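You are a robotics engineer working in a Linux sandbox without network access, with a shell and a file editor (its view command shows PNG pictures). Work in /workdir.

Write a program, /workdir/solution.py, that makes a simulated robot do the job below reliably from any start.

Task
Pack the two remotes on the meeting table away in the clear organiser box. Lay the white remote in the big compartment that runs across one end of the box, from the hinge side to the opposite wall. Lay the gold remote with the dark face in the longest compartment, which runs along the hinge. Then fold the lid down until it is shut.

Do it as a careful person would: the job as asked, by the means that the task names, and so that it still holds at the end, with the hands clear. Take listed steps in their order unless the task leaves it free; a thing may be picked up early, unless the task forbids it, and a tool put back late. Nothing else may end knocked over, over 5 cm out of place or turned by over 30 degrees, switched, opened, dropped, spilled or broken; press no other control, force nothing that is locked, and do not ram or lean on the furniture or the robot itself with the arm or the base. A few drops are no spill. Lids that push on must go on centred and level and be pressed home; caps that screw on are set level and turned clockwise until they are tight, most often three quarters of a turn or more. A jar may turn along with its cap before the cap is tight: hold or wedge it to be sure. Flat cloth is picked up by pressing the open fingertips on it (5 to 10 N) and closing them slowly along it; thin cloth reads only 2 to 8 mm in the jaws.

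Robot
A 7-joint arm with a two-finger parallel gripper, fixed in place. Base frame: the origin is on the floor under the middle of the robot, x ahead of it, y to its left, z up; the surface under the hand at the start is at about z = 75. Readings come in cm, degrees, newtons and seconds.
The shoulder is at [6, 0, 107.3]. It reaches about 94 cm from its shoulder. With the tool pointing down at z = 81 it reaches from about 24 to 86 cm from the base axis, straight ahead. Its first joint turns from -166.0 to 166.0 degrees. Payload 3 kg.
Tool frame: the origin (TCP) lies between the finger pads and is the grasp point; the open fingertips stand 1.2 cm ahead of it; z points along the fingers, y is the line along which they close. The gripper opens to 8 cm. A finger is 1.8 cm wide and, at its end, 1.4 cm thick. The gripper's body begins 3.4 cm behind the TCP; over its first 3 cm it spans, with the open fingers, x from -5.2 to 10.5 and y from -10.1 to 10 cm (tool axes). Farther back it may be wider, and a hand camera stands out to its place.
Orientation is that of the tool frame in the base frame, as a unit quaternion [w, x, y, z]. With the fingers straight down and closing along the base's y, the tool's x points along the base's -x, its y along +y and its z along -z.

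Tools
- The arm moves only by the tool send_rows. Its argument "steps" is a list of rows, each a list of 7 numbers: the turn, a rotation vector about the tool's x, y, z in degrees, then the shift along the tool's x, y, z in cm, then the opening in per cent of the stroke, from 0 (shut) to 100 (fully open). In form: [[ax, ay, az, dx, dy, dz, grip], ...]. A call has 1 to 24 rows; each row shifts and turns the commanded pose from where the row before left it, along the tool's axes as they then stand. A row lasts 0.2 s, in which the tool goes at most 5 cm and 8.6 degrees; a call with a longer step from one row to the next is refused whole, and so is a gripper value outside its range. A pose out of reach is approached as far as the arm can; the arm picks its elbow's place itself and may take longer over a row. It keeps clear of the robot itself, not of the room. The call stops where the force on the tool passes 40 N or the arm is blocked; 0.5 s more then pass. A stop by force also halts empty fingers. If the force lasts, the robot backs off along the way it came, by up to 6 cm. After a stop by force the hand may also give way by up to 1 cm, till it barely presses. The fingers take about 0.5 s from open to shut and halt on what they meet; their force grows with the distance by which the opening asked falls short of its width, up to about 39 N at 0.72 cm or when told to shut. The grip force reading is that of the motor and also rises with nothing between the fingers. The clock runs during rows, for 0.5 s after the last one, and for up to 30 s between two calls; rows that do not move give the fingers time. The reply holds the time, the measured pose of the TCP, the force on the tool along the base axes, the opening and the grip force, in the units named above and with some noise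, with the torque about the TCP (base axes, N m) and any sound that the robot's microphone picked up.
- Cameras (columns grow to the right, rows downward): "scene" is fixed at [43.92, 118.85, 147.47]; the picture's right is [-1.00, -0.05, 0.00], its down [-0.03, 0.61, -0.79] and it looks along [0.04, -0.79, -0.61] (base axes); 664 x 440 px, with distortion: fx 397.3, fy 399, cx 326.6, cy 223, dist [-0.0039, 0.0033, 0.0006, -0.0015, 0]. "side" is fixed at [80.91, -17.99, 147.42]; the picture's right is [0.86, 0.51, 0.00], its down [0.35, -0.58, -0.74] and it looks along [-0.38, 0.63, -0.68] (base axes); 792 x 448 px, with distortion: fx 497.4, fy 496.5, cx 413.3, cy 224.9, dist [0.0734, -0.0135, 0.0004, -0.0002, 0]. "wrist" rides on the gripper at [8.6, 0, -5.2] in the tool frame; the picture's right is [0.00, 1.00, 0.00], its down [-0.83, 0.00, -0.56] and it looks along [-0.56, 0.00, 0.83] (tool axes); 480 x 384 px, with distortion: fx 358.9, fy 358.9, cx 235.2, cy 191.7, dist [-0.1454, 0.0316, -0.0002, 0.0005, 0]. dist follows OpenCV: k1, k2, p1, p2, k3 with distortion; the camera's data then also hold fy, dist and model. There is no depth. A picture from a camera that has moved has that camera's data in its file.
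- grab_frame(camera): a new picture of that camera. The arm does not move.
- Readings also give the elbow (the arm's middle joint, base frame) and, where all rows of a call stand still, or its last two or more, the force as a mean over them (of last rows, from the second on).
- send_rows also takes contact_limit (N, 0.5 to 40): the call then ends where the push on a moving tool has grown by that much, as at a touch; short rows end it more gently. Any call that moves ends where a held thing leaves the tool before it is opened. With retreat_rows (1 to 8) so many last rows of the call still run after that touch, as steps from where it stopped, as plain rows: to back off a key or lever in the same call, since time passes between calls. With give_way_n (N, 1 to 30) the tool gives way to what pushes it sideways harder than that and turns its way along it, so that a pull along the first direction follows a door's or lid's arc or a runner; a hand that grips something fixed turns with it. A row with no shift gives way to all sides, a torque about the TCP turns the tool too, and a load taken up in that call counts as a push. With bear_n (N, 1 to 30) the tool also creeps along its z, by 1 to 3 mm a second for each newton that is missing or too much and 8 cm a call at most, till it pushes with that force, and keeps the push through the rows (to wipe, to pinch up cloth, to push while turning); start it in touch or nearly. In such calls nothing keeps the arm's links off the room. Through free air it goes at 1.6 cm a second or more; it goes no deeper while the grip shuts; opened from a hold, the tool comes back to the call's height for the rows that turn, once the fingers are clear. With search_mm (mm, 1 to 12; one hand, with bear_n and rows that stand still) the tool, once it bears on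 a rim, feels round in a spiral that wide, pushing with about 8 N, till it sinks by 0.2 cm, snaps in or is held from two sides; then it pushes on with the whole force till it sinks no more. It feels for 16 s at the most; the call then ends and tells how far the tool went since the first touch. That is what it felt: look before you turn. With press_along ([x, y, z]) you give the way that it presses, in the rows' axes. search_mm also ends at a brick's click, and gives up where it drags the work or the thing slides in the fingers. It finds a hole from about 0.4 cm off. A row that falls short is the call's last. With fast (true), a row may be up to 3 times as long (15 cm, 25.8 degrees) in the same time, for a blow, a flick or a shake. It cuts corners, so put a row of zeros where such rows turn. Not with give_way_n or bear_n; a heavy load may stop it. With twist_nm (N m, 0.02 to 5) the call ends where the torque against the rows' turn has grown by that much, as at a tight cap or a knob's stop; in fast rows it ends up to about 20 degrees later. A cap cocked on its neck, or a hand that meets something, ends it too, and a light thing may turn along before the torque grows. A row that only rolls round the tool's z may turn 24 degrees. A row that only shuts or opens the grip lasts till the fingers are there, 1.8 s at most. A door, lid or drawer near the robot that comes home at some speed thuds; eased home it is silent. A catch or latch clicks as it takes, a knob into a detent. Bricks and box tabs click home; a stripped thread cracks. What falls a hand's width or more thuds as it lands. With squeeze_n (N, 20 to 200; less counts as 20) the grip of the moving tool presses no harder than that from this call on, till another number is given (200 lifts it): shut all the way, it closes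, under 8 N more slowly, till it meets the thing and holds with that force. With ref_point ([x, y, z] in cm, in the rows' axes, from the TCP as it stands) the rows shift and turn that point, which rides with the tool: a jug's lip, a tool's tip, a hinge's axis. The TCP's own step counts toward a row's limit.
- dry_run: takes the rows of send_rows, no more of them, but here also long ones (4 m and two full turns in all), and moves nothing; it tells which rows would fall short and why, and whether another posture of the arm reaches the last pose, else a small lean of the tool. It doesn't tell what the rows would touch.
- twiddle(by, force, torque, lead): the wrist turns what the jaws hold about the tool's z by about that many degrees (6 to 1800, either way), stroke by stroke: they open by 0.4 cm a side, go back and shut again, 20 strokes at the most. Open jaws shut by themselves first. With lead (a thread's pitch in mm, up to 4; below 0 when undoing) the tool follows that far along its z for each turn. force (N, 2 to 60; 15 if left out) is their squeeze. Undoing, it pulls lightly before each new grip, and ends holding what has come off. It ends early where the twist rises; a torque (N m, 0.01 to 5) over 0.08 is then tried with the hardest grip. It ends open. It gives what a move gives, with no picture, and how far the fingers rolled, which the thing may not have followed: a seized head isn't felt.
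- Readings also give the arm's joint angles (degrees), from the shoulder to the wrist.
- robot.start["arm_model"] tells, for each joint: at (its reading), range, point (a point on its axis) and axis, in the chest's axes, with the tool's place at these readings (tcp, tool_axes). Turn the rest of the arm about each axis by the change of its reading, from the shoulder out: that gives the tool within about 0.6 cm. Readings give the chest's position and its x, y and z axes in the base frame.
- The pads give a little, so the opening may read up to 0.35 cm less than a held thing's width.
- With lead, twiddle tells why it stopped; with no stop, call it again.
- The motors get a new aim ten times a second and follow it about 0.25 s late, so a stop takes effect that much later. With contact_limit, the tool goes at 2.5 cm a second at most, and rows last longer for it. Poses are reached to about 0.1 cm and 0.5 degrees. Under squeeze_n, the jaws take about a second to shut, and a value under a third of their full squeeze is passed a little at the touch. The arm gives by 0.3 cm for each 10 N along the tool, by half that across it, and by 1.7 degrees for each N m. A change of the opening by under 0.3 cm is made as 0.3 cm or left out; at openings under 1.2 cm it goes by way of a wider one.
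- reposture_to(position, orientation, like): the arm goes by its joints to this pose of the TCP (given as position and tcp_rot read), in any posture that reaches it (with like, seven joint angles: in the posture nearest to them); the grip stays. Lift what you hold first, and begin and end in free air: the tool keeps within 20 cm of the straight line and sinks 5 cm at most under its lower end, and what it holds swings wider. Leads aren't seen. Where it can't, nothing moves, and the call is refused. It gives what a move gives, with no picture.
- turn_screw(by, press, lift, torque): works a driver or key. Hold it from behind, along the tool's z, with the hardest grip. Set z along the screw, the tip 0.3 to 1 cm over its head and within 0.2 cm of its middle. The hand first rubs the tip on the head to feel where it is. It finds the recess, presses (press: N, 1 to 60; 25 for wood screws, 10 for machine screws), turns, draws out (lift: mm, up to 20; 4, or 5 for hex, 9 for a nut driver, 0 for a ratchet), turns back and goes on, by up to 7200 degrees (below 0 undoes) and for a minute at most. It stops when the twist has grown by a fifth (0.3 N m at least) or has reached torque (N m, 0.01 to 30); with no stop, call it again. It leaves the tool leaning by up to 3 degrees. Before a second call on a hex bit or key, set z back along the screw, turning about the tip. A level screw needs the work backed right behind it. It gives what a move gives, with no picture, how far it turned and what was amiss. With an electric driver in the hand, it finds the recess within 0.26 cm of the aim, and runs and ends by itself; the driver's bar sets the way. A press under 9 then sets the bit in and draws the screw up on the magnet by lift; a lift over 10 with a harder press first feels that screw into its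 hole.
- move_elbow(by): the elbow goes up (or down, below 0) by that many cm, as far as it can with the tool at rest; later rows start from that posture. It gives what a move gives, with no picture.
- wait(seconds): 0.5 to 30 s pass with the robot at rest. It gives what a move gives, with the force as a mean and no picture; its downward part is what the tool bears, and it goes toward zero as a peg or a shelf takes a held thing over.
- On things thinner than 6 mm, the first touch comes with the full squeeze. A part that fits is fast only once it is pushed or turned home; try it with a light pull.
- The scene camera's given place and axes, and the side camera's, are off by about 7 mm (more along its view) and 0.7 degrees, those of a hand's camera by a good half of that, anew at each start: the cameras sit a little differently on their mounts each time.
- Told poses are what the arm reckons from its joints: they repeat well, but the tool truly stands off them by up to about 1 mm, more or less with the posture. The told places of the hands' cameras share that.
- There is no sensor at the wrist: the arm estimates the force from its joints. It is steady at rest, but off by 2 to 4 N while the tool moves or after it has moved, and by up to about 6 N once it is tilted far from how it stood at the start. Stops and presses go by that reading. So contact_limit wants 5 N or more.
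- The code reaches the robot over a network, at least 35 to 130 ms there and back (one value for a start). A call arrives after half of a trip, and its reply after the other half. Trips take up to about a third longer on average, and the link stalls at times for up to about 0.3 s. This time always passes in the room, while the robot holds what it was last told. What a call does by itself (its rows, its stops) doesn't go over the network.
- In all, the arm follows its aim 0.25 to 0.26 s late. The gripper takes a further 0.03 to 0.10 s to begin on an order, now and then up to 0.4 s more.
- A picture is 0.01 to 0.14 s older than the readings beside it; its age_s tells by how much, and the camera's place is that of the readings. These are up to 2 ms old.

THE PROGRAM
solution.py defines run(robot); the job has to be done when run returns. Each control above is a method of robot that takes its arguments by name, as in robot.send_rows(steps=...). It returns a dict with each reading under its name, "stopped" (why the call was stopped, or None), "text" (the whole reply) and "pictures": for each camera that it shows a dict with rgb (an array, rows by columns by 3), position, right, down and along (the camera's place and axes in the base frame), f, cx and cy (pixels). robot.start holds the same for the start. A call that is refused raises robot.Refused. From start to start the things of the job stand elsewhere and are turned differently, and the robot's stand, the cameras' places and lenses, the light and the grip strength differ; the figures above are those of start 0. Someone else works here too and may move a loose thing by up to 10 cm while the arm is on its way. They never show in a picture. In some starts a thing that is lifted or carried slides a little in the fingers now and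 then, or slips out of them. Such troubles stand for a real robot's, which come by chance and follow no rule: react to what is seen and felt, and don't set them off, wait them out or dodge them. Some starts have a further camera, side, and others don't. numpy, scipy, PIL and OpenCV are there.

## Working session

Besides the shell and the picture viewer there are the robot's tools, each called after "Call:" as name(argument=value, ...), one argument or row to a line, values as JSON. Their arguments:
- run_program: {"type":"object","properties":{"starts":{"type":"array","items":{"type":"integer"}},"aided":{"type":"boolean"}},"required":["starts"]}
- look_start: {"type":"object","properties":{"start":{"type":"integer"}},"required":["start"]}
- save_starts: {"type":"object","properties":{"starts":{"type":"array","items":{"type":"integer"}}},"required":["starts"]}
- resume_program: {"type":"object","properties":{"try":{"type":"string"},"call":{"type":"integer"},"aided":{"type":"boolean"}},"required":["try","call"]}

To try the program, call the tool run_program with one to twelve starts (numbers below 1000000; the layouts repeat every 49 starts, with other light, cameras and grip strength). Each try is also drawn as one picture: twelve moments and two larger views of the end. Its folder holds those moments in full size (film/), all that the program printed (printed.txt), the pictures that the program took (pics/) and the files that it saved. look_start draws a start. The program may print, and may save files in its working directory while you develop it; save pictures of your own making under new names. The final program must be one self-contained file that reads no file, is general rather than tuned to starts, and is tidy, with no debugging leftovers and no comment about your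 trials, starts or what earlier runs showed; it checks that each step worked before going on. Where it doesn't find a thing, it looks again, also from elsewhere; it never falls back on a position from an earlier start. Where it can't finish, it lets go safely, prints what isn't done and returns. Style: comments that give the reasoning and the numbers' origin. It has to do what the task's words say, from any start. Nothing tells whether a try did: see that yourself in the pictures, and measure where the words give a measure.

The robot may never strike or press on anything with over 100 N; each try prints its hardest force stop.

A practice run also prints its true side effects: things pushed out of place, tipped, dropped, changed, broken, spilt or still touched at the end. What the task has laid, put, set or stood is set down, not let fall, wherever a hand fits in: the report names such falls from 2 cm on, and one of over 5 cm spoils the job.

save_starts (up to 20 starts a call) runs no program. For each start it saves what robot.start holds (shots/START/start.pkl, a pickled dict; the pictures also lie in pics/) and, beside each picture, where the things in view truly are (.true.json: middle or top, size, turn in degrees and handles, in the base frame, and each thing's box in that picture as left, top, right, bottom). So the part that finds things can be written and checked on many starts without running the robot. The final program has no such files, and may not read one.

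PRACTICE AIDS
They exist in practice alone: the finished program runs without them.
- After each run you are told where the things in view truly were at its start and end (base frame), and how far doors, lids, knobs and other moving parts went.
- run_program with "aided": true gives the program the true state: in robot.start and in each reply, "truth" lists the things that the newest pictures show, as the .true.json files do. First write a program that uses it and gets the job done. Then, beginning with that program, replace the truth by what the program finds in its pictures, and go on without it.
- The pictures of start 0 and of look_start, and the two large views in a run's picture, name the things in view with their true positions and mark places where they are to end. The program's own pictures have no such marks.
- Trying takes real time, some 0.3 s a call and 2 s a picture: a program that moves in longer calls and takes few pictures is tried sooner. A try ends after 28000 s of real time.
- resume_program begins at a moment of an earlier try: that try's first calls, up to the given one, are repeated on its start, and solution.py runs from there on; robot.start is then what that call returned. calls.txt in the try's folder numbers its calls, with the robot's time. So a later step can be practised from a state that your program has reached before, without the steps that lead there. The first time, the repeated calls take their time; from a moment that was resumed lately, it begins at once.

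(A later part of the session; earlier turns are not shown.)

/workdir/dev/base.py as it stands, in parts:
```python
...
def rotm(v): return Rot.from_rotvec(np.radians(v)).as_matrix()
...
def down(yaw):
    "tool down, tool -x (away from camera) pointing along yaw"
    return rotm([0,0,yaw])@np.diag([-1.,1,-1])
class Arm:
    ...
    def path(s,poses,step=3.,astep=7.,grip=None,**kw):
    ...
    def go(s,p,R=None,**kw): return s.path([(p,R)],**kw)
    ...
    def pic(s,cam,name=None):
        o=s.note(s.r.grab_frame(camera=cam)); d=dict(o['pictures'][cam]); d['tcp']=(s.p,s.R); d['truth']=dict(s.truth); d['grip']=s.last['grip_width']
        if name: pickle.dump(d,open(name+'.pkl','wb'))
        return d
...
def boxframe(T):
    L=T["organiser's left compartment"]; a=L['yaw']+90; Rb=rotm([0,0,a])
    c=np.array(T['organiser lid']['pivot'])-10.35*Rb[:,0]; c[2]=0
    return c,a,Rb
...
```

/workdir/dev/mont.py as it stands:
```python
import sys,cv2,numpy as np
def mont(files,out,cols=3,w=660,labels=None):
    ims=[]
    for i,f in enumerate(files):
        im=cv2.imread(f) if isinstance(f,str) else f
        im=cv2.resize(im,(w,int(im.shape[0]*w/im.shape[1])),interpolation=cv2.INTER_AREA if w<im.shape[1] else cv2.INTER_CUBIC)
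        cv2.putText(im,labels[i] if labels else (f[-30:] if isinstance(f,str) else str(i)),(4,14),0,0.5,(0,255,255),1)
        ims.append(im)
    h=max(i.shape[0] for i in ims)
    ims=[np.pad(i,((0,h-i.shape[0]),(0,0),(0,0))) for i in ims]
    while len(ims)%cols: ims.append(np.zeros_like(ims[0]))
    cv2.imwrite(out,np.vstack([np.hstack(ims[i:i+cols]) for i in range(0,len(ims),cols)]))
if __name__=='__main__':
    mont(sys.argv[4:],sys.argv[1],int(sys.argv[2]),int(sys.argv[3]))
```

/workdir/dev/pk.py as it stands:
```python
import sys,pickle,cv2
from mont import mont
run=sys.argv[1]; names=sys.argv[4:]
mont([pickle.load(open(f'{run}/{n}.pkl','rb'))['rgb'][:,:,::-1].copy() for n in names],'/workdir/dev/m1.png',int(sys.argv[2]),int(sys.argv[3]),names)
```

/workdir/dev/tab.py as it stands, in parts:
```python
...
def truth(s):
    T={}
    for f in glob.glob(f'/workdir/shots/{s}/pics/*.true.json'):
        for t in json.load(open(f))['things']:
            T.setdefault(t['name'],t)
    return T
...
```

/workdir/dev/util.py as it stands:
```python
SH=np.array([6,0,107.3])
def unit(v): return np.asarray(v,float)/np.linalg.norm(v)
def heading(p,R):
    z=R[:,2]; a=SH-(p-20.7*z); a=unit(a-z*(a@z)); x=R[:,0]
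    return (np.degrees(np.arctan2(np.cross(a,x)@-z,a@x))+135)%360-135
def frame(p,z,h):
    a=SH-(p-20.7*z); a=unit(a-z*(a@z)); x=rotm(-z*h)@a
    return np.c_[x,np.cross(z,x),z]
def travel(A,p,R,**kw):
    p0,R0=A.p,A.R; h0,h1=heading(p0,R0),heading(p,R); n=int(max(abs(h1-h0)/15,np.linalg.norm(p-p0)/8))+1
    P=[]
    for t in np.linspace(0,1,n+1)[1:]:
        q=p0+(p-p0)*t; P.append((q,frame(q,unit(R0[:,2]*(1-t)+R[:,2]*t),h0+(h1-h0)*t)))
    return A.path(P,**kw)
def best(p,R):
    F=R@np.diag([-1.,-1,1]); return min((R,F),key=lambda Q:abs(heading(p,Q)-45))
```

```bash
cd /workdir; cut -c1-200 runs/011_start30/printed.txt | sed 's/  */ /g'
```

```text
w [-14.29 30.94 84.68] [0.1, -0.2, -0.3] lid 86.0 [68.8, 31.0, 80.3] 0.0 | [-14.15 30.9 83.4 ] 0 -2.0 4.9 [45, 49, 17, 81, -16, 53, -21]
STOP stopped in row 15: the held thing left the tool; the commanded pose is now the measured one
down [ 0.2 11.58 78.63] [-0.6, 1.3, 1.1] lid 86.0 [68.8, 31.0, 80.3] 0.0 | [-13.95 21.6 75.9 ] 0 -57.0 0.0 [39, 45, 0, 96, 0, 39, 39]
open [ 0.19 11.59 78.64] [-0.6, 1.4, 1.3] lid 86.0 [68.8, 31.0, 80.3] 0.0 | [-13.95 21.6 75.9 ] 0 -57.0 5.2 [39, 45, 0, 96, 0, 39, 39]
up [ 0.24 11.51 85.65] [0.0, 0.5, -0.5] lid 86.0 [68.8, 31.0, 80.3] 0.0 | [-13.95 21.6 75.9 ] 0 -57.0 5.2 [39, 37, 0, 97, 0, 45, 39]
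heading 52.82336655158957 -19.842815559668125
grip [-15.49 8.31 76.61] [-0.4, 1.4, 1.4] lid 86.0 [68.8, 31.0, 80.3] 0.0 | [-20.45 5.7 75.9 ] 0 116.0 4.66 [42, 31, 4, 127, -6, 22, 24]
lift [-15.67 8.4 90.61] [-0.6, 0.1, -1.8] lid 86.0 [68.8, 31.0, 80.3] 0.0 | [-20.65 5.8 89.9 ] 0 116.0 4.66 [40, 13, 7, 129, -3, 38, 22]
over [-2.6 0.85 91.5 ] [-0.6, -0.8, -1.8] lid 86.0 [68.8, 31.0, 80.3] 0.0 | [-2.65 -4.2 88.5 ] 36 162.0 4.66 [32, 17, -4, 138, -25, -13, -24]
near [ 3.19 0.78 84.03] [-0.6, -0.5, -1.1] lid 86.1 [68.7, 31.0, 80.3] 0.0 | [ 3.15 -4.3 81. ] 37 162.0 4.66 [28, 34, -4, 126, -26, -18, -26]
probe [ 3.25 0.89 84.03] [-1.3, -0.5, -1.3] lid 86.1 [68.7, 31.0, 80.3] 0.0 | [ 3.25 -4.2 81.1 ] 36 162.0 4.66 [29, 34, -4, 126, -26, -17, -26]
probe [ 3.41 0.75 84.14] [-1.2, -0.1, -1.5] lid 86.1 [68.7, 31.0, 80.3] 0.0 | [ 3.35 -4.4 81.2 ] 36 162.0 4.66 [27, 34, -3, 125, -27, -16, -26]
probe [ 3.49 0.85 83.94] [-0.3, 0.1, -1.4] lid 86.1 [68.7, 31.0, 80.3] 0.0 | [ 3.55 -4.2 81. ] 36 162.0 4.66 [27, 34, -3, 125, -27, -17, -26]
probe [ 3.71 0.8 84.05] [-0.7, -0.7, -1.4] lid 86.4 [68.7, 31.0, 80.3] 0.0 | [ 3.75 -4.3 81.1 ] 36 162.0 4.66 [26, 34, -2, 125, -27, -17, -26]
at [ 3.43 0.84 82.64] [-0.5, -0.5, 2.0] lid 86.4 [68.7, 31.0, 80.3] 0.0 | [ 3.35 -4.3 79.7 ] 36 162.0 4.66 [29, 36, -5, 124, -25, -18, -26]
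open [ 3.43 0.82 82.63] [-0.5, -0.6, 0.7] lid 86.4 [68.7, 31.0, 80.3] 0.0 | [ 3.75 -3.9 76.1 ] 0 172.0 5.36 [29, 36, -5, 124, -25, -18, -26]
rest [ 3.43 0.82 82.63] [-0.5, -0.6, 0.7] lid 86.4 [68.7, 31.0, 80.3] 0.0 | [ 3.75 -3.9 76.1 ] 0 172.0 5.36 [29, 36, -5, 124, -25, -18, -26]
clear [-7.9100e+00 -2.0000e-02 1.0799e+02] [0.3, -0.4, 0.3] lid 86.4 [68.7, 31.0, 80.3] 0.0 | [ 3.75 -3.9 76.1 ] 0 172.0 5.36 [0, -15, 38, 144, 28, 12, -65]
cage [ 9.7 8.96 100.35] [-1.3, -0.9, 0.4] lid 86.4 [68.7, 31.0, 80.3] 0.0 | [ 3.75 -3.9 76.1 ] 0 172.0 4.36 [6, 39, 38, 82, -33, 61, -40]
78 [ 8.38 8.96 100.3 ] [-0.4, -0.7, -0.6] lid 86.4 [68.7, 31.0, 80.3] 0.0 | [ 3.75 -3.9 76.1 ] 0 172.0 4.36 [5, 36, 38, 88, -34, 56, -37]
68 [ 5.01 8.99 99.3 ] [-0.1, -0.5, 0.3] lid 69.0 [68.7, 31.0, 80.3] 0.0 | [ 3.75 -3.9 76.1 ] 0 172.0 4.36 [3, 30, 39, 99, -39, 48, -30]
58 [ 1.77 9.03 98.02] [-0.5, -1.2, 0.7] lid 58.8 [68.7, 31.0, 80.3] 0.0 | [ 3.75 -3.9 76.1 ] 0 172.0 4.36 [4, 26, 38, 107, -43, 43, -24]
48 [-0.87 8.9 95.92] [-0.9, -0.6, 0.2] lid 49.2 [68.7, 31.0, 80.3] 0.0 | [ 3.75 -3.9 76.1 ] 0 172.0 4.37 [6, 23, 35, 114, -50, 36, -15]
38 [-3.42 9.05 93.66] [-1.0, -0.6, 0.3] lid 38.9 [68.7, 31.0, 80.3] 0.01 | [ 3.75 -3.9 76.1 ] 0 172.0 4.37 [10, 22, 32, 119, -59, 32, -4]
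28 [-5.33 9.02 90.74] [-1.3, -0.3, 0.4] lid 28.6 [68.8, 30.9, 80.3] 0.01 | [ 3.85 -3.9 76.1 ] 0 171.0 4.37 [14, 22, 28, 122, -71, 31, 9]
18 [-6.78 9. 87.7 ] [-0.2, -0.2, -0.7] lid 18.2 [68.9, 30.9, 80.3] 0.01 | [ 3.95 -3.9 76.1 ] 0 171.0 4.37 [18, 24, 25, 123, -83, 32, 22]
8 [-7.64 8.95 84.5 ] [-2.0, -0.5, 0.2] lid 7.3 [69.1, 30.7, 80.3] 0.02 | [ 4.15 -4. 76.1 ] 0 171.0 4.38 [22, 28, 22, 123, -95, 33, 34]
(6, 1.2) [-7.78 9. 83.72] [-1.8, -0.5, 0.4] lid 4.7 [69.2, 30.7, 80.3] 0.02 | [ 4.25 -4.1 76.1 ] 0 171.0 4.38 [22, 29, 22, 122, -96, 34, 35]
(5, 1.2) [-7.79 8.98 83.48] [-1.5, -0.1, -0.1] lid 3.8 [69.3, 30.7, 80.3] 0.02 | [ 4.25 -4.1 76.1 ] 0 171.0 4.37 [22, 29, 22, 122, -98, 35, 38]
(4, 1.0) [-7.9 9.06 83.26] [-1.7, -0.4, 0.5] lid 2.8 [69.3, 30.7, 80.3] 0.02 | [ 4.25 -4.1 76.1 ] 0 170.0 4.37 [23, 29, 22, 122, -98, 35, 37]
(3, 0.75) [-8.18 9. 83.16] [-1.3, -0.4, 0.0] lid -0.0 [69.3, 30.7, 80.3] 0.02 | [ 4.25 -4.1 76.1 ] 0 170.0 4.36 [23, 29, 22, 123, -99, 36, 39]
(2, 0.5) [-8.37 9.02 82.96] [-1.7, -0.8, 0.6] lid -0.0 [69.3, 30.7, 80.3] 0.02 | [ 4.25 -4.1 76.1 ] 0 170.0 4.36 [23, 29, 22, 123, -100, 36, 40]
(1, 0.25) [-8.49 8.98 82.87] [-1.4, -1.2, 0.6] lid -0.0 [69.3, 30.7, 80.3] 0.02 | [ 4.25 -4.1 76.1 ] 0 170.0 4.36 [24, 29, 22, 123, -100, 36, 40]
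(0, 0) [-8.77 9.02 82.6 ] [-1.3, -1.0, -0.2] lid -0.0 [69.3, 30.7, 80.3] 0.02 | [ 4.25 -4.1 76.1 ] 0 170.0 4.36 [24, 30, 22, 123, -101, 37, 42]
(-1, -0.4) [-8.95 8.94 82.61] [-1.3, -0.5, -0.4] lid -0.0 [69.3, 30.7, 80.3] 0.02 | [ 4.25 -4.1 76.1 ] 0 170.0 4.36 [24, 29, 22, 124, -102, 37, 42]
(-1, -1) [-9.41 9.04 83.08] [-1.0, -0.7, 0.0] lid -0.0 [69.3, 30.7, 80.3] 0.02 | [ 4.25 -4.1 76.1 ] 0 170.0 4.36 [24, 28, 22, 124, -101, 37, 42]
end [-13.35 8.99 95.5 ] [-0.6, -1.1, -1.3] lid -0.0 [69.3, 30.7, 80.3] 0.02 | [ 4.25 -4.1 76.1 ] 0 170.0 4.36 [22, 7, 27, 134, -78, 34, 24]
{'name': 'organiser latch', 'centre': [48.5, 31.2, 80.0], 'handles': [[48.1, 31.2, 79.4]], 'moves': 'turns', 'axis': [0.02, 1.0, 0.0], 'pivot': [49.0, 31.2, 80.9], 'now': 26.0, 'shut_open': [0.0, 80.0
STOP stopped in row 7: the force on the tool changed by as much as was asked; the commanded pose now lies on the row's line, as far along as the tool got
press [-8. 8.96 82.79] [-0.1, -0.3, 2.2] lid -0.0 [69.3, 30.7, 80.3] 0.02 | [ 4.25 -4. 76.1 ] 0 170.0 0.0 [16, 33, 26, 116, -24, 36, 58]
end [-7.97 8.97 97.8 ] [0.5, -1.0, 0.2] lid -0.0 [69.3, 30.7, 80.3] 0.02 | [ 4.25 -4. 76.1 ] 0 170.0 0.0 [11, 17, 32, 114, -12, 52, 50]
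{'name': 'organiser latch', 'centre': [48.5, 31.2, 80.0], 'handles': [[48.1, 31.2, 79.4]], 'moves': 'turns', 'axis': [0.02, 1.0, 0.0], 'pivot': [49.0, 31.2, 80.9], 'now': 26.0, 'shut_open': [0.0, 80.0
```

```bash
cd /workdir; python3 dev/pk.py runs/011_start30 4 480 w0 w1 w2 w3 w4 w5 w6 w7; cp dev/m1.png dev/m2.png; python3 dev/mont.py dev/m1.png 4 490 $(for s in 1 2 3 5 7 9 11 15 16 23 25 27 28 34 36 41 42 44 46 47; do echo shots/$s/pics/000_scene.png; done)
```

```text
(no output)
```

View /workdir/dev/m2.png

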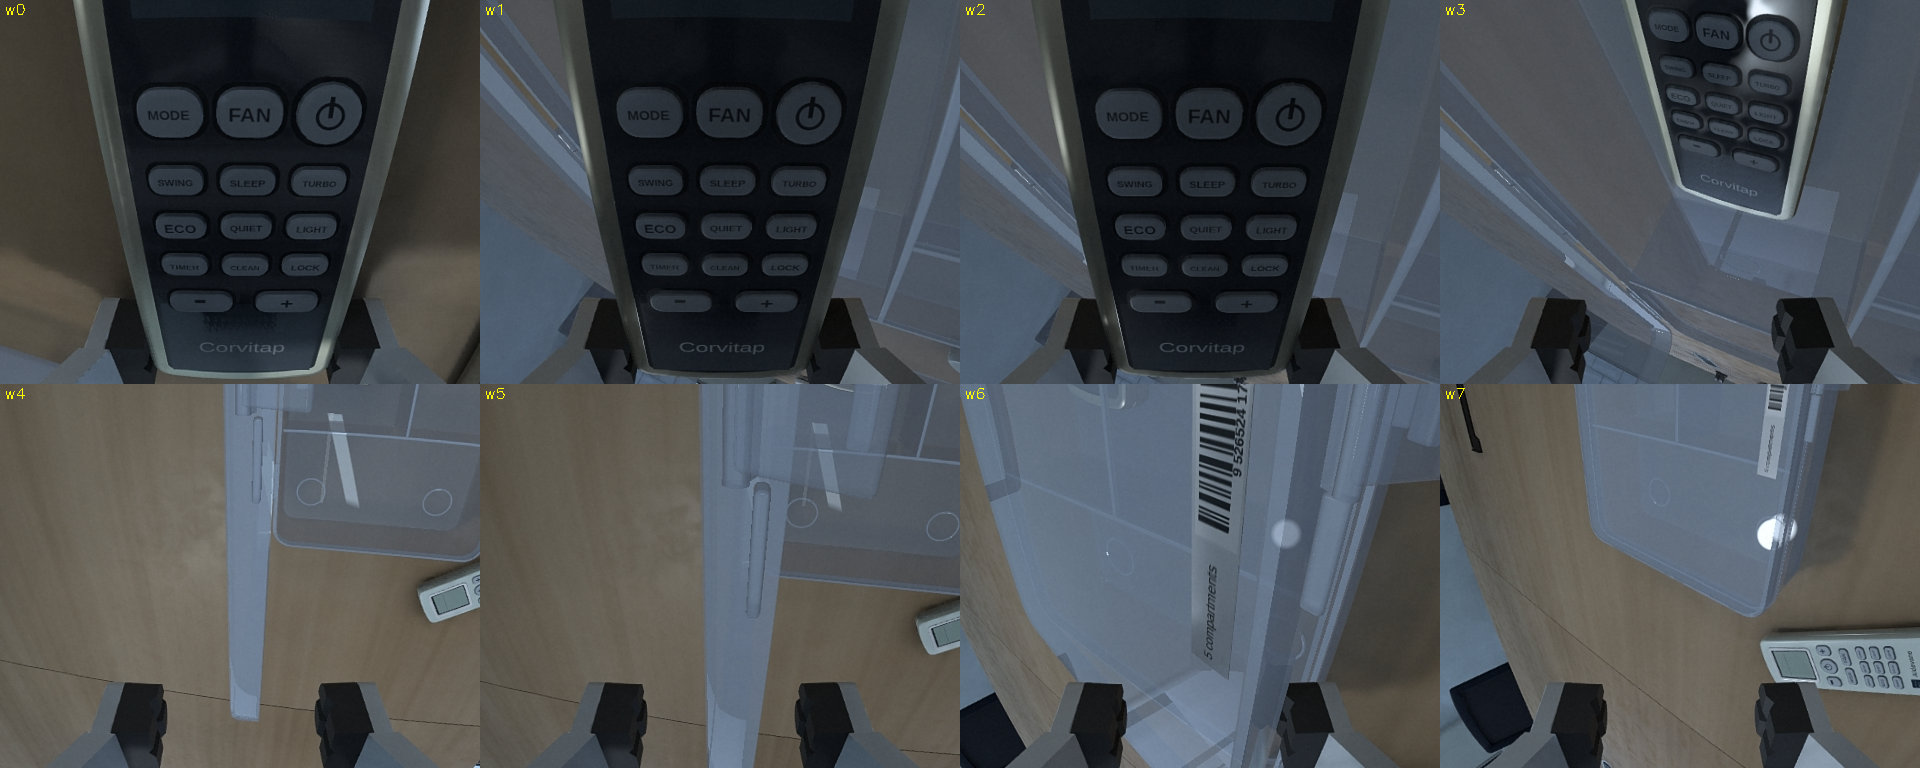

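View /workdir/dev/m1.png

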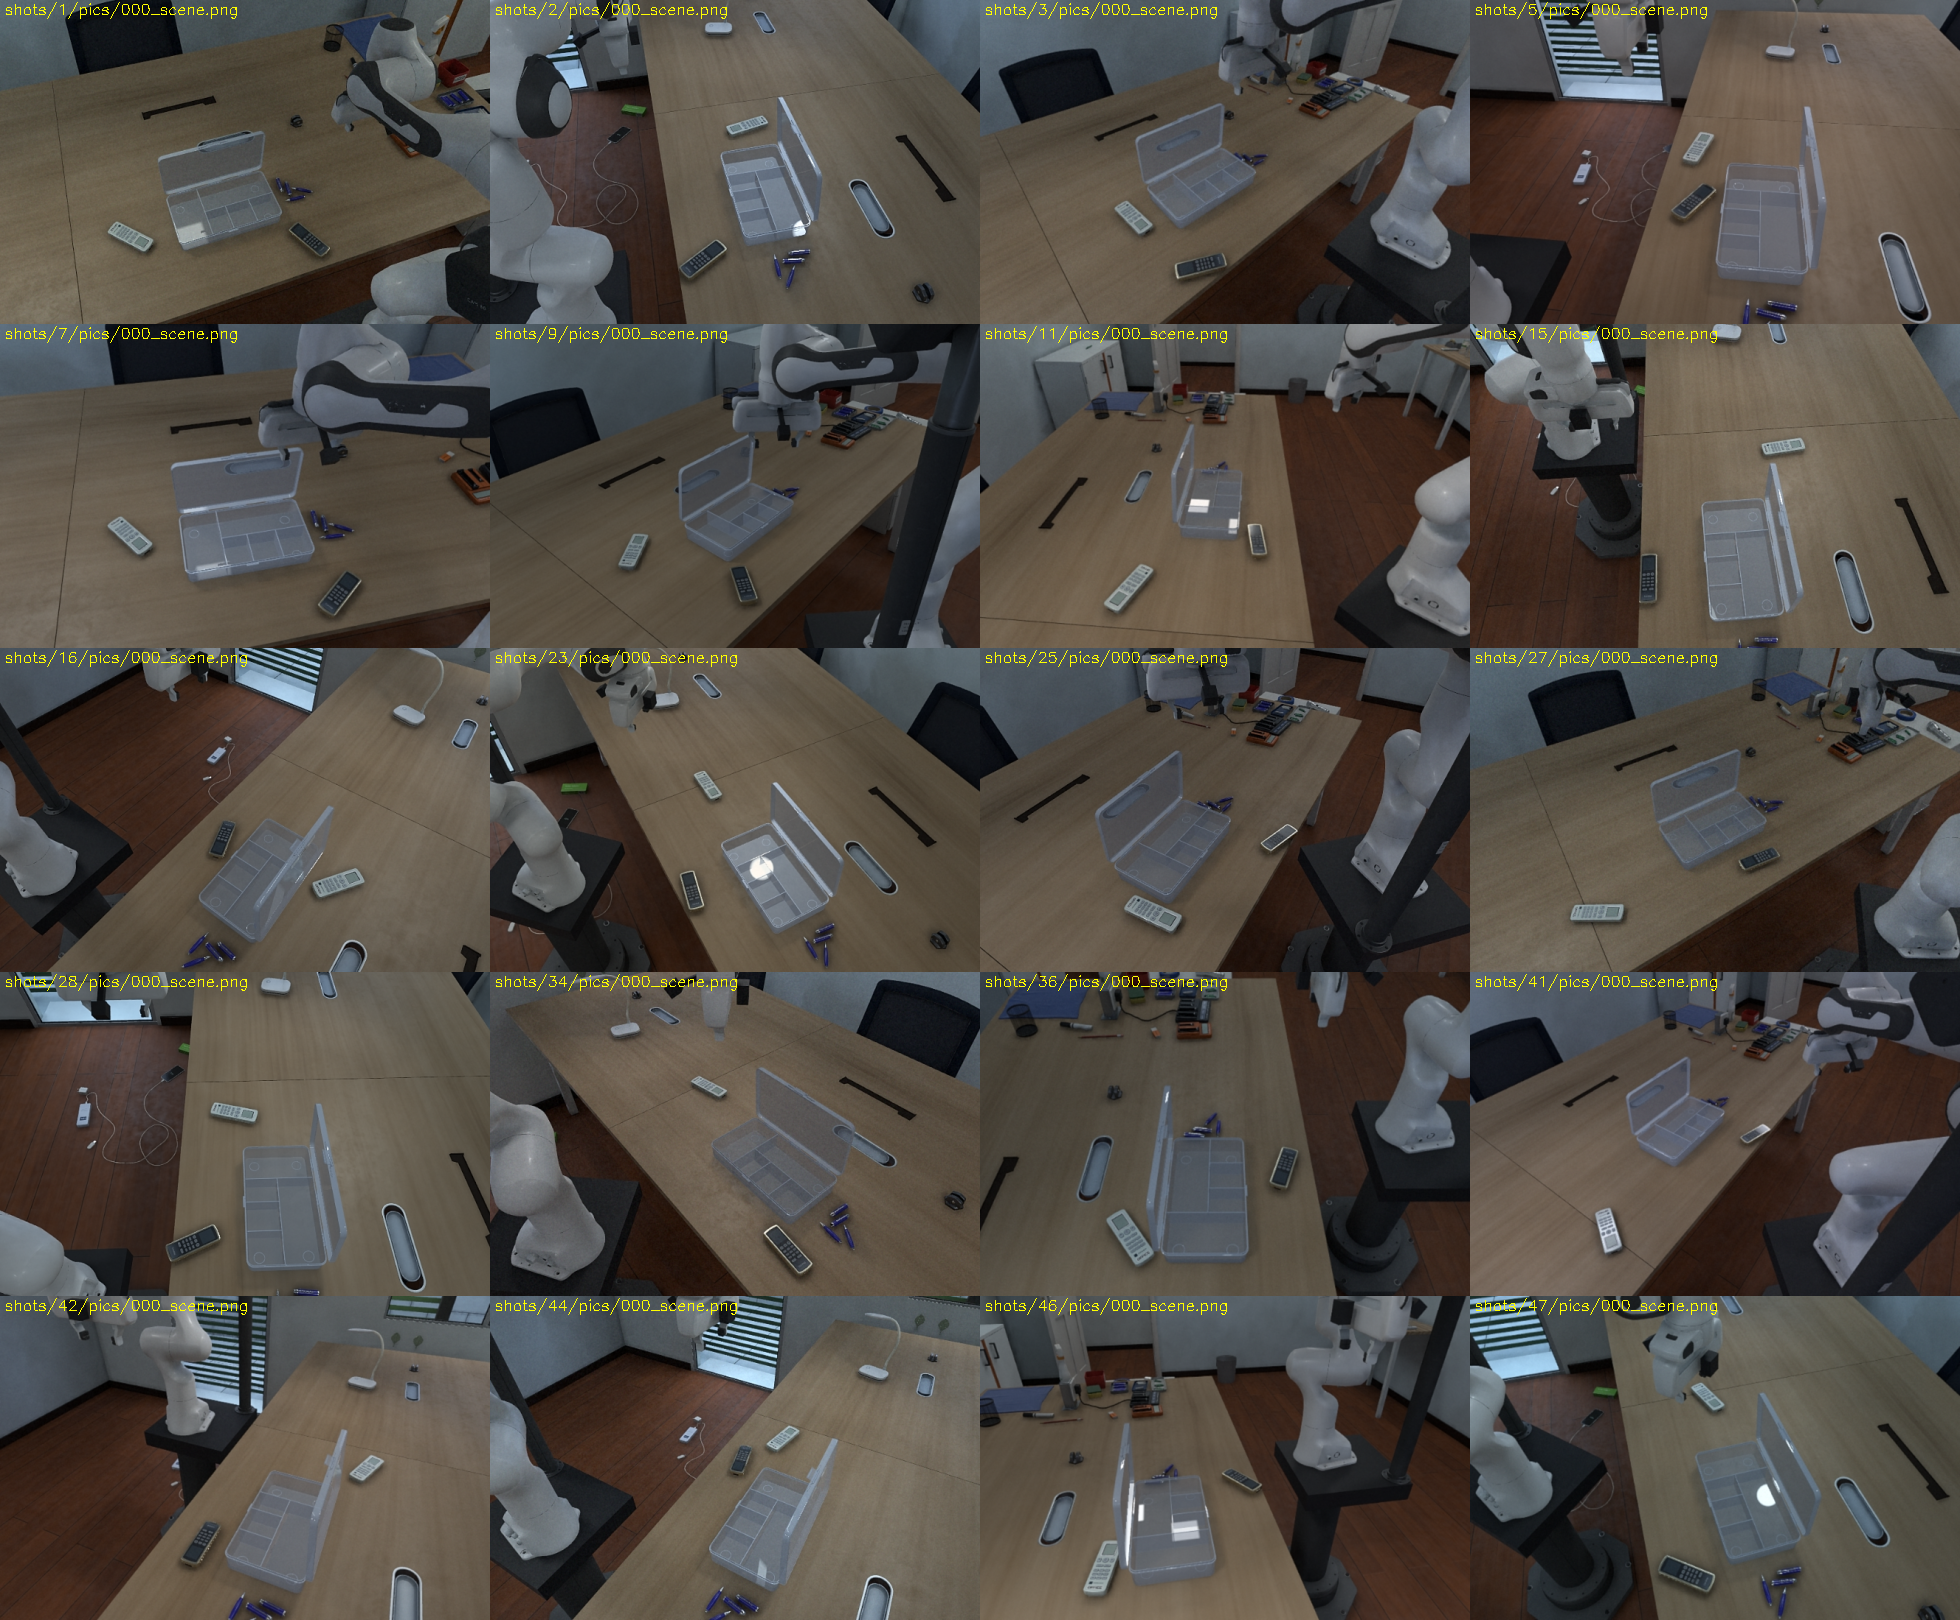

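```bash
cd /workdir/dev; cat > e8.py <<'E'
def run(robot):
    A=Arm(robot)
    def box():
        T=A.truth; L=T["organiser's left compartment"]['top']; K=T["organiser's long back compartment"]['top']
        a=np.degrees(np.arctan2(L[1]-K[1],L[0]-K[0]))-np.degrees(np.arctan2(16.9,-4.5)); Rb=rotm([0,0,a])
        c=((np.array(L)-Rb@[0.25,11.7,0])+(np.array(K)-Rb@[4.75,-5.2,0]))/2; c[2]=0
        return c,a,Rb
    c,a,Rb=box(); B=lambda u,v,z: c+Rb@np.array([u,v,z]); U,V,Z=Rb.T
    def st(t):
        L=A.truth['organiser lid']; c2,a2,_=box()
        print(t,(Rb.T@(A.p-c)).round(2),A.last['ft_force'],'lid',L['now'],(Rb.T@(c2-c)).round(2),round(a2-a,1),A.truth['organiser latch']['now'])
    def F(phi,L=1.2,gap=4.4,v=9,back=0,t0=42):
        f=np.radians(phi); er=-np.cos(f)*U+np.sin(f)*Z; n=np.sin(f)*U+np.cos(f)*Z
        t=np.radians(np.interp(phi,[0,86],[t0,10])); z=np.sin(t)*U-np.cos(t)*Z; y=np.cos(t)*U+np.sin(t)*Z
        E=B(10.35,v,80.3)+19.9*er
        p=E+(gap/2-back)*y+(L-1.2)*z
        return p,best(p,np.c_[np.cross(y,z),y,z])
    p,R=F(86,back=1.45,v=6.5); travel(A,p-5*R[:,2],R,grip=55); A.go(p,R,step=1); st('cage')
    A.path([F(x,v=6.5,t0=48) for x in range(82,5,-4)],step=1); st('low')
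    A.path([F(ph,L,v=6.5,t0=48) for ph,L in ((5,1.2),(4,1.0),(3,0.75),(2,0.5),(1,0.25),(0,0),(-1,-0.4),(-1,-1))],step=0.3); st('shut')
    R=A.R
    def corner(u,v,z): return B(u,v,z)+2.2*R[:,1]*np.sign(R[2,1])-1.2*R[:,2]
    for v in (3.4,-6.5):
        for z in (81.5,81.2,80.9,80.6,80.3,80.0,79.7,79.3,78.8):
            c,a,Rb=box(); U,V,Z=Rb.T
            A.go(corner(-11,v,z),R); A.go(corner(-9.1,v,z),R,step=0.3); st((v,z)); A.go(corner(-11,v,z),R)
        if v>0:
            c,a,Rb=box(); U,V,Z=Rb.T
            A.go(corner(-11,v,80.1),R); A.go(corner(-9.3,v,80.1),R,step=0.3); A.pic('wrist','w0')
            for z in (80.4,80.8,81.3,82): A.go(corner(-9.25,v,z),R,step=0.3); st(('lift',z))
            A.pic('wrist','w1'); A.go(corner(-9.3,v,80.1),R,step=0.3); A.go(corner(-11.5,v,80.1),R)
    A.go(A.p+[0,0,10])
E
cat base.py util.py e8.py > ../solution.py
```

```text
(no output)
```

Call:
run_program(
  starts=[46],
  aided=true,
)

```text
start 46: the program ran to its end; ended at 94 s after 70 calls; force stops 0; side effects: organiser was pushed out of place; picture: runs/012_start46/film.png
truly, at the start (base frame, cm): white office remote middle [74.8, 41.5, 75.9], turned 169.0 degrees; organiser's left compartment top [58.7, 42.7, 75.2], turned -90.0 degrees; gold remote middle [35.7, 13.1, 75.9], turned 35.0 degrees; organiser's long back compartment top [63.2, 25.8, 75.2], turned -90.0 degrees; organiser lid middle [69.1, 31.0, 90.4], turned to 86.0 degrees (shut 0.0, open 191.0)
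truly, at the end (base frame, cm): white office remote middle [78.7, 41.4, 75.9], turned -179.0 degrees; organiser's left compartment top [66.7, 41.9, 75.2], turned -89.0 degrees; gold remote middle [35.7, 13.1, 75.9], turned 35.0 degrees; organiser's long back compartment top [71.3, 25.0, 75.2], turned -89.0 degrees; organiser lid middle [66.8, 30.2, 81.3], turned to -0.0 degrees (shut 0.0, open 191.0); organiser latch middle [56.1, 30.0, 80.0], turned to 26.0 degrees (shut 0.0, open 80.0); organiser box middle [66.5, 30.1, 77.7], turned -89.0 degrees; pen cap middle [63.1, 8.7, 75.8], turned -96.0 degrees; pen cap middle [61.1, 6.5, 75.8], turned 81.0 degrees; pen barrel middle [56.2, 5.9, 75.6], turned 176.0 degrees; pen barrel middle [58.8, 2.1, 75.6], turned 146.0 degrees; power key middle [78.7, 40.2, 76.9], slid to -0.0 (shut 0.0, open 0.1); minus key middle [80.2, 40.2, 76.9], slid to -0.0 (shut 0.0, open 0.1); mode key middle [79.6, 41.8, 76.9], slid to -0.0 (shut 0.0, open 0.1); cable port cover middle [90.0, 20.0, 74.4], turned -90.0 degrees
truly, parts that move: organiser lid turns from 0 (shut) to 191 (open) degrees: 86 at the start, -0 to 86 on the way, -0 at the end; organiser latch turns from 0 (shut) to 80 (open) degrees: 26 at the start, 26 to 26 on the way, 26 at the end; plus key slides from 0 (shut) to 1 (open) mm: -0 at the start, -0 to -0 on the way, -0 at the end; power key slides from 0 (shut) to 1 (open) mm: -0 at the start, -0 to -0 on the way, -0 at the end; fan key slides from 0 (shut) to 1 (open) mm: -0 at the start, -0 to -0 on the way, -0 at the end; minus key slides from 0 (shut) to 1 (open) mm: -0 at the start, -0 to -0 on the way, -0 at the end; mode key slides from 0 (shut) to 1 (open) mm: -0 at the start, -0 to -0 on the way, -0 at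 the end; lock key slides from 0 (shut) to 1 (open) mm: -0 at the start, -0 to -0 on the way, -0 at the end
cage [  9.68   6.52 100.33] [0.7, 0.6, -0.2] lid 86.0 [0. 0. 0.] 0.0 26.0
low [-7.85  6.64 83.92] [-0.3, 0.0, -1.5] lid 6.1 [0.4  0.04 0.  ] -1.0 26.0
shut [-9.66  6.38 83.02] [2.1, 0.5, -1.9] lid -0.0 [ 0.5  -0.06  0.  ] -1.0 26.0
(3.4, 81.5) [-8.5   3.38 83.93] [0.5, 0.8, -0.5] lid -0.0 [ 0.3  -0.04  0.  ] -0.1 26.0
(3.4, 81.2) [-8.55  3.46 83.62] [1.3, -0.1, -1.0] lid -0.0 [0.46 0.04 0.  ] -0.6 26.0
(3.4, 80.9) [-8.59  3.42 83.37] [-1.7, 0.2, 1.4] lid -0.0 [0.46 0.04 0.  ] -0.6 26.0
(3.4, 80.6) [-8.6   3.32 83.09] [0.1, 0.4, 2.2] lid -0.0 [ 0.67 -0.19  0.  ] -0.7 26.0
(3.4, 80.3) [-8.57  3.54 82.8 ] [1.6, -0.3, -1.3] lid -0.0 [0.93 0.01 0.  ] -1.3 26.0
(3.4, 80.0) [-8.58  3.47 82.47] [-0.4, 0.1, -0.7] lid 0.3 [ 0.67 -0.07  0.  ] -0.7 26.0
(3.4, 79.7) [-8.42  3.49 82.14] [0.7, 0.6, -1.6] lid 0.1 [ 0.57 -0.02  0.  ] 0.4 26.0
(3.4, 79.3) [-8.51  3.48 81.74] [0.7, 0.3, -1.6] lid -0.0 [ 0.3  -0.02  0.  ] -0.1 26.0
(3.4, 78.8) [-8.59  3.49 81.28] [1.3, 1.3, -1.1] lid -0.0 [0.23 0.03 0.  ] -0.3 26.0
('lift', 80.4) [-8.66  3.51 82.78] [0.2, 0.0, -0.8] lid 0.6 [ 0.81 -0.03  0.  ] 0.0 26.0
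('lift', 80.8) [-8.7   3.49 83.25] [1.0, 0.8, -2.5] lid 1.8 [ 0.81 -0.03  0.  ] 0.0 26.0
('lift', 81.3) [-8.62  3.41 83.73] [1.2, -0.4, -1.1] lid 3.2 [ 0.87 -0.04  0.  ] 0.3 26.0
('lift', 82) [-8.6   3.46 84.5 ] [1.6, -0.2, -2.6] lid -0.0 [ 0.91 -0.02  0.  ] 0.0 26.0
(-6.5, 81.5) [-8.55 -6.49 84.01] [0.1, 0.9, 0.5] lid -0.0 [0.17 0.05 0.  ] 0.4 26.0
(-6.5, 81.2) [-8.52 -6.38 83.64] [0.1, 1.2, -0.8] lid -0.0 [ 0.37 -0.03  0.  ] 1.3 26.0
(-6.5, 80.9) [-8.61 -6.43 83.36] [1.8, 1.2, -0.6] lid -0.0 [ 0.34 -0.06  0.  ] 0.7 26.0
(-6.5, 80.6) [-8.52 -6.45 83.03] [1.0, 0.8, -0.8] lid -0.0 [ 0.4  -0.03  0.  ] 1.0 26.0
(-6.5, 80.3) [-8.54 -6.56 82.74] [1.1, -0.3, -1.4] lid -0.0 [0.38 0.   0.  ] 1.4 26.0
(-6.5, 80.0) [-8.46 -6.46 82.44] [1.0, -0.4, -1.2] lid -0.0 [0.1  0.04 0.  ] -1.0 26.0
(-6.5, 79.7) [-8.56 -6.45 82.16] [2.3, 0.8, -0.6] lid -0.0 [0. 0. 0.] 0.0 26.0
(-6.5, 79.3) [-8.54 -6.49 81.73] [2.1, 0.4, -2.1] lid -0.0 [0. 0. 0.] 0.0 26.0
(-6.5, 78.8) [-8.5  -6.45 81.25] [2.0, 1.4, -2.3] lid -0.0 [0. 0. 0.] 0.0 26.0
```

```bash
cd /workdir; cut -c1-200 runs/012_start46/printed.txt | sed 's/  */ /g' | head -14; python3 dev/pk.py runs/012_start46 2 640 w0 w1
```

```text
cage [ 9.68 6.52 100.33] [0.7, 0.6, -0.2] lid 86.0 [0. 0. 0.] 0.0 26.0
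low [-7.85 6.64 83.92] [-0.3, 0.0, -1.5] lid 6.1 [0.4 0.04 0. ] -1.0 26.0
shut [-9.66 6.38 83.02] [2.1, 0.5, -1.9] lid -0.0 [ 0.5 -0.06 0. ] -1.0 26.0
(3.4, 81.5) [-8.5 3.38 83.93] [0.5, 0.8, -0.5] lid -0.0 [ 0.3 -0.04 0. ] -0.1 26.0
(3.4, 81.2) [-8.55 3.46 83.62] [1.3, -0.1, -1.0] lid -0.0 [0.46 0.04 0. ] -0.6 26.0
(3.4, 80.9) [-8.59 3.42 83.37] [-1.7, 0.2, 1.4] lid -0.0 [0.46 0.04 0. ] -0.6 26.0
(3.4, 80.6) [-8.6 3.32 83.09] [0.1, 0.4, 2.2] lid -0.0 [ 0.67 -0.19 0. ] -0.7 26.0
(3.4, 80.3) [-8.57 3.54 82.8 ] [1.6, -0.3, -1.3] lid -0.0 [0.93 0.01 0. ] -1.3 26.0
(3.4, 80.0) [-8.58 3.47 82.47] [-0.4, 0.1, -0.7] lid 0.3 [ 0.67 -0.07 0. ] -0.7 26.0
(3.4, 79.7) [-8.42 3.49 82.14] [0.7, 0.6, -1.6] lid 0.1 [ 0.57 -0.02 0. ] 0.4 26.0
(3.4, 79.3) [-8.51 3.48 81.74] [0.7, 0.3, -1.6] lid -0.0 [ 0.3 -0.02 0. ] -0.1 26.0
(3.4, 78.8) [-8.59 3.49 81.28] [1.3, 1.3, -1.1] lid -0.0 [0.23 0.03 0. ] -0.3 26.0
('lift', 80.4) [-8.66 3.51 82.78] [0.2, 0.0, -0.8] lid 0.6 [ 0.81 -0.03 0. ] 0.0 26.0
('lift', 80.8) [-8.7 3.49 83.25] [1.0, 0.8, -2.5] lid 1.8 [ 0.81 -0.03 0. ] 0.0 26.0
```

```bash
cd /workdir/dev; cat > e9.py <<'E'
def run(robot):
    A=Arm(robot)
    c,a,Rb=boxframe(A.truth); B=lambda u,v,z: c+Rb@np.array([u,v,z]); U,V,Z=Rb.T
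    sb=np.degrees(np.arctan2(*((SH-c)[1::-1]))); off=(sb-(a+180)+180)%360-180
    angs=np.clip([off-80,off,off+80],-88,88); n=0
    for g in angs:
        R=down(a+g); p=B(-1,0,106)+12*R[:,0]
        travel(A,p,R); A.pic('wrist',f'b{n}'); n+=1
    A.pic('scene','s0')
    for nm,t in (('white office remote','w'),('gold remote','g')):
        P=np.array(A.truth[nm]['centre']); d=unit((P-SH)*[1,1,0]); y=np.degrees(np.arctan2(d[1],d[0]))
        R=down(y); p=P*[1,1,0]-d*8+[0,0,105]; r=np.linalg.norm((p-SH)[:2]); p-=d*max(0,r-76)
        travel(A,p,R); A.pic('wrist',t+'0')
        if t=='g':
            R=best(P,down(A.truth[nm]['yaw']+90)); travel(A,P*[1,1,0]+2*R[:,0]+[0,0,105],R); A.go(P*[1,1,0]+2*R[:,0]+[0,0,88],R); A.pic('wrist',t+'1'); A.go(A.p+[0,0,17])
    o=robot.dry_run(steps=[[0,0,0,0,0,5,100],[0,0,0,-60,0,0,100],[0,0,0,60,0,0,100],[0,0,170,0,0,0,100],[0,0,170,0,0,0,100]]); print({k:v for k,v in o.items() if k!='truth'})
    print(robot.dry_run(steps=[[0,0,0,0,0,5,100]])['text'])
E
cat base.py util.py e9.py > ../solution.py
```

```text
(no output)
```

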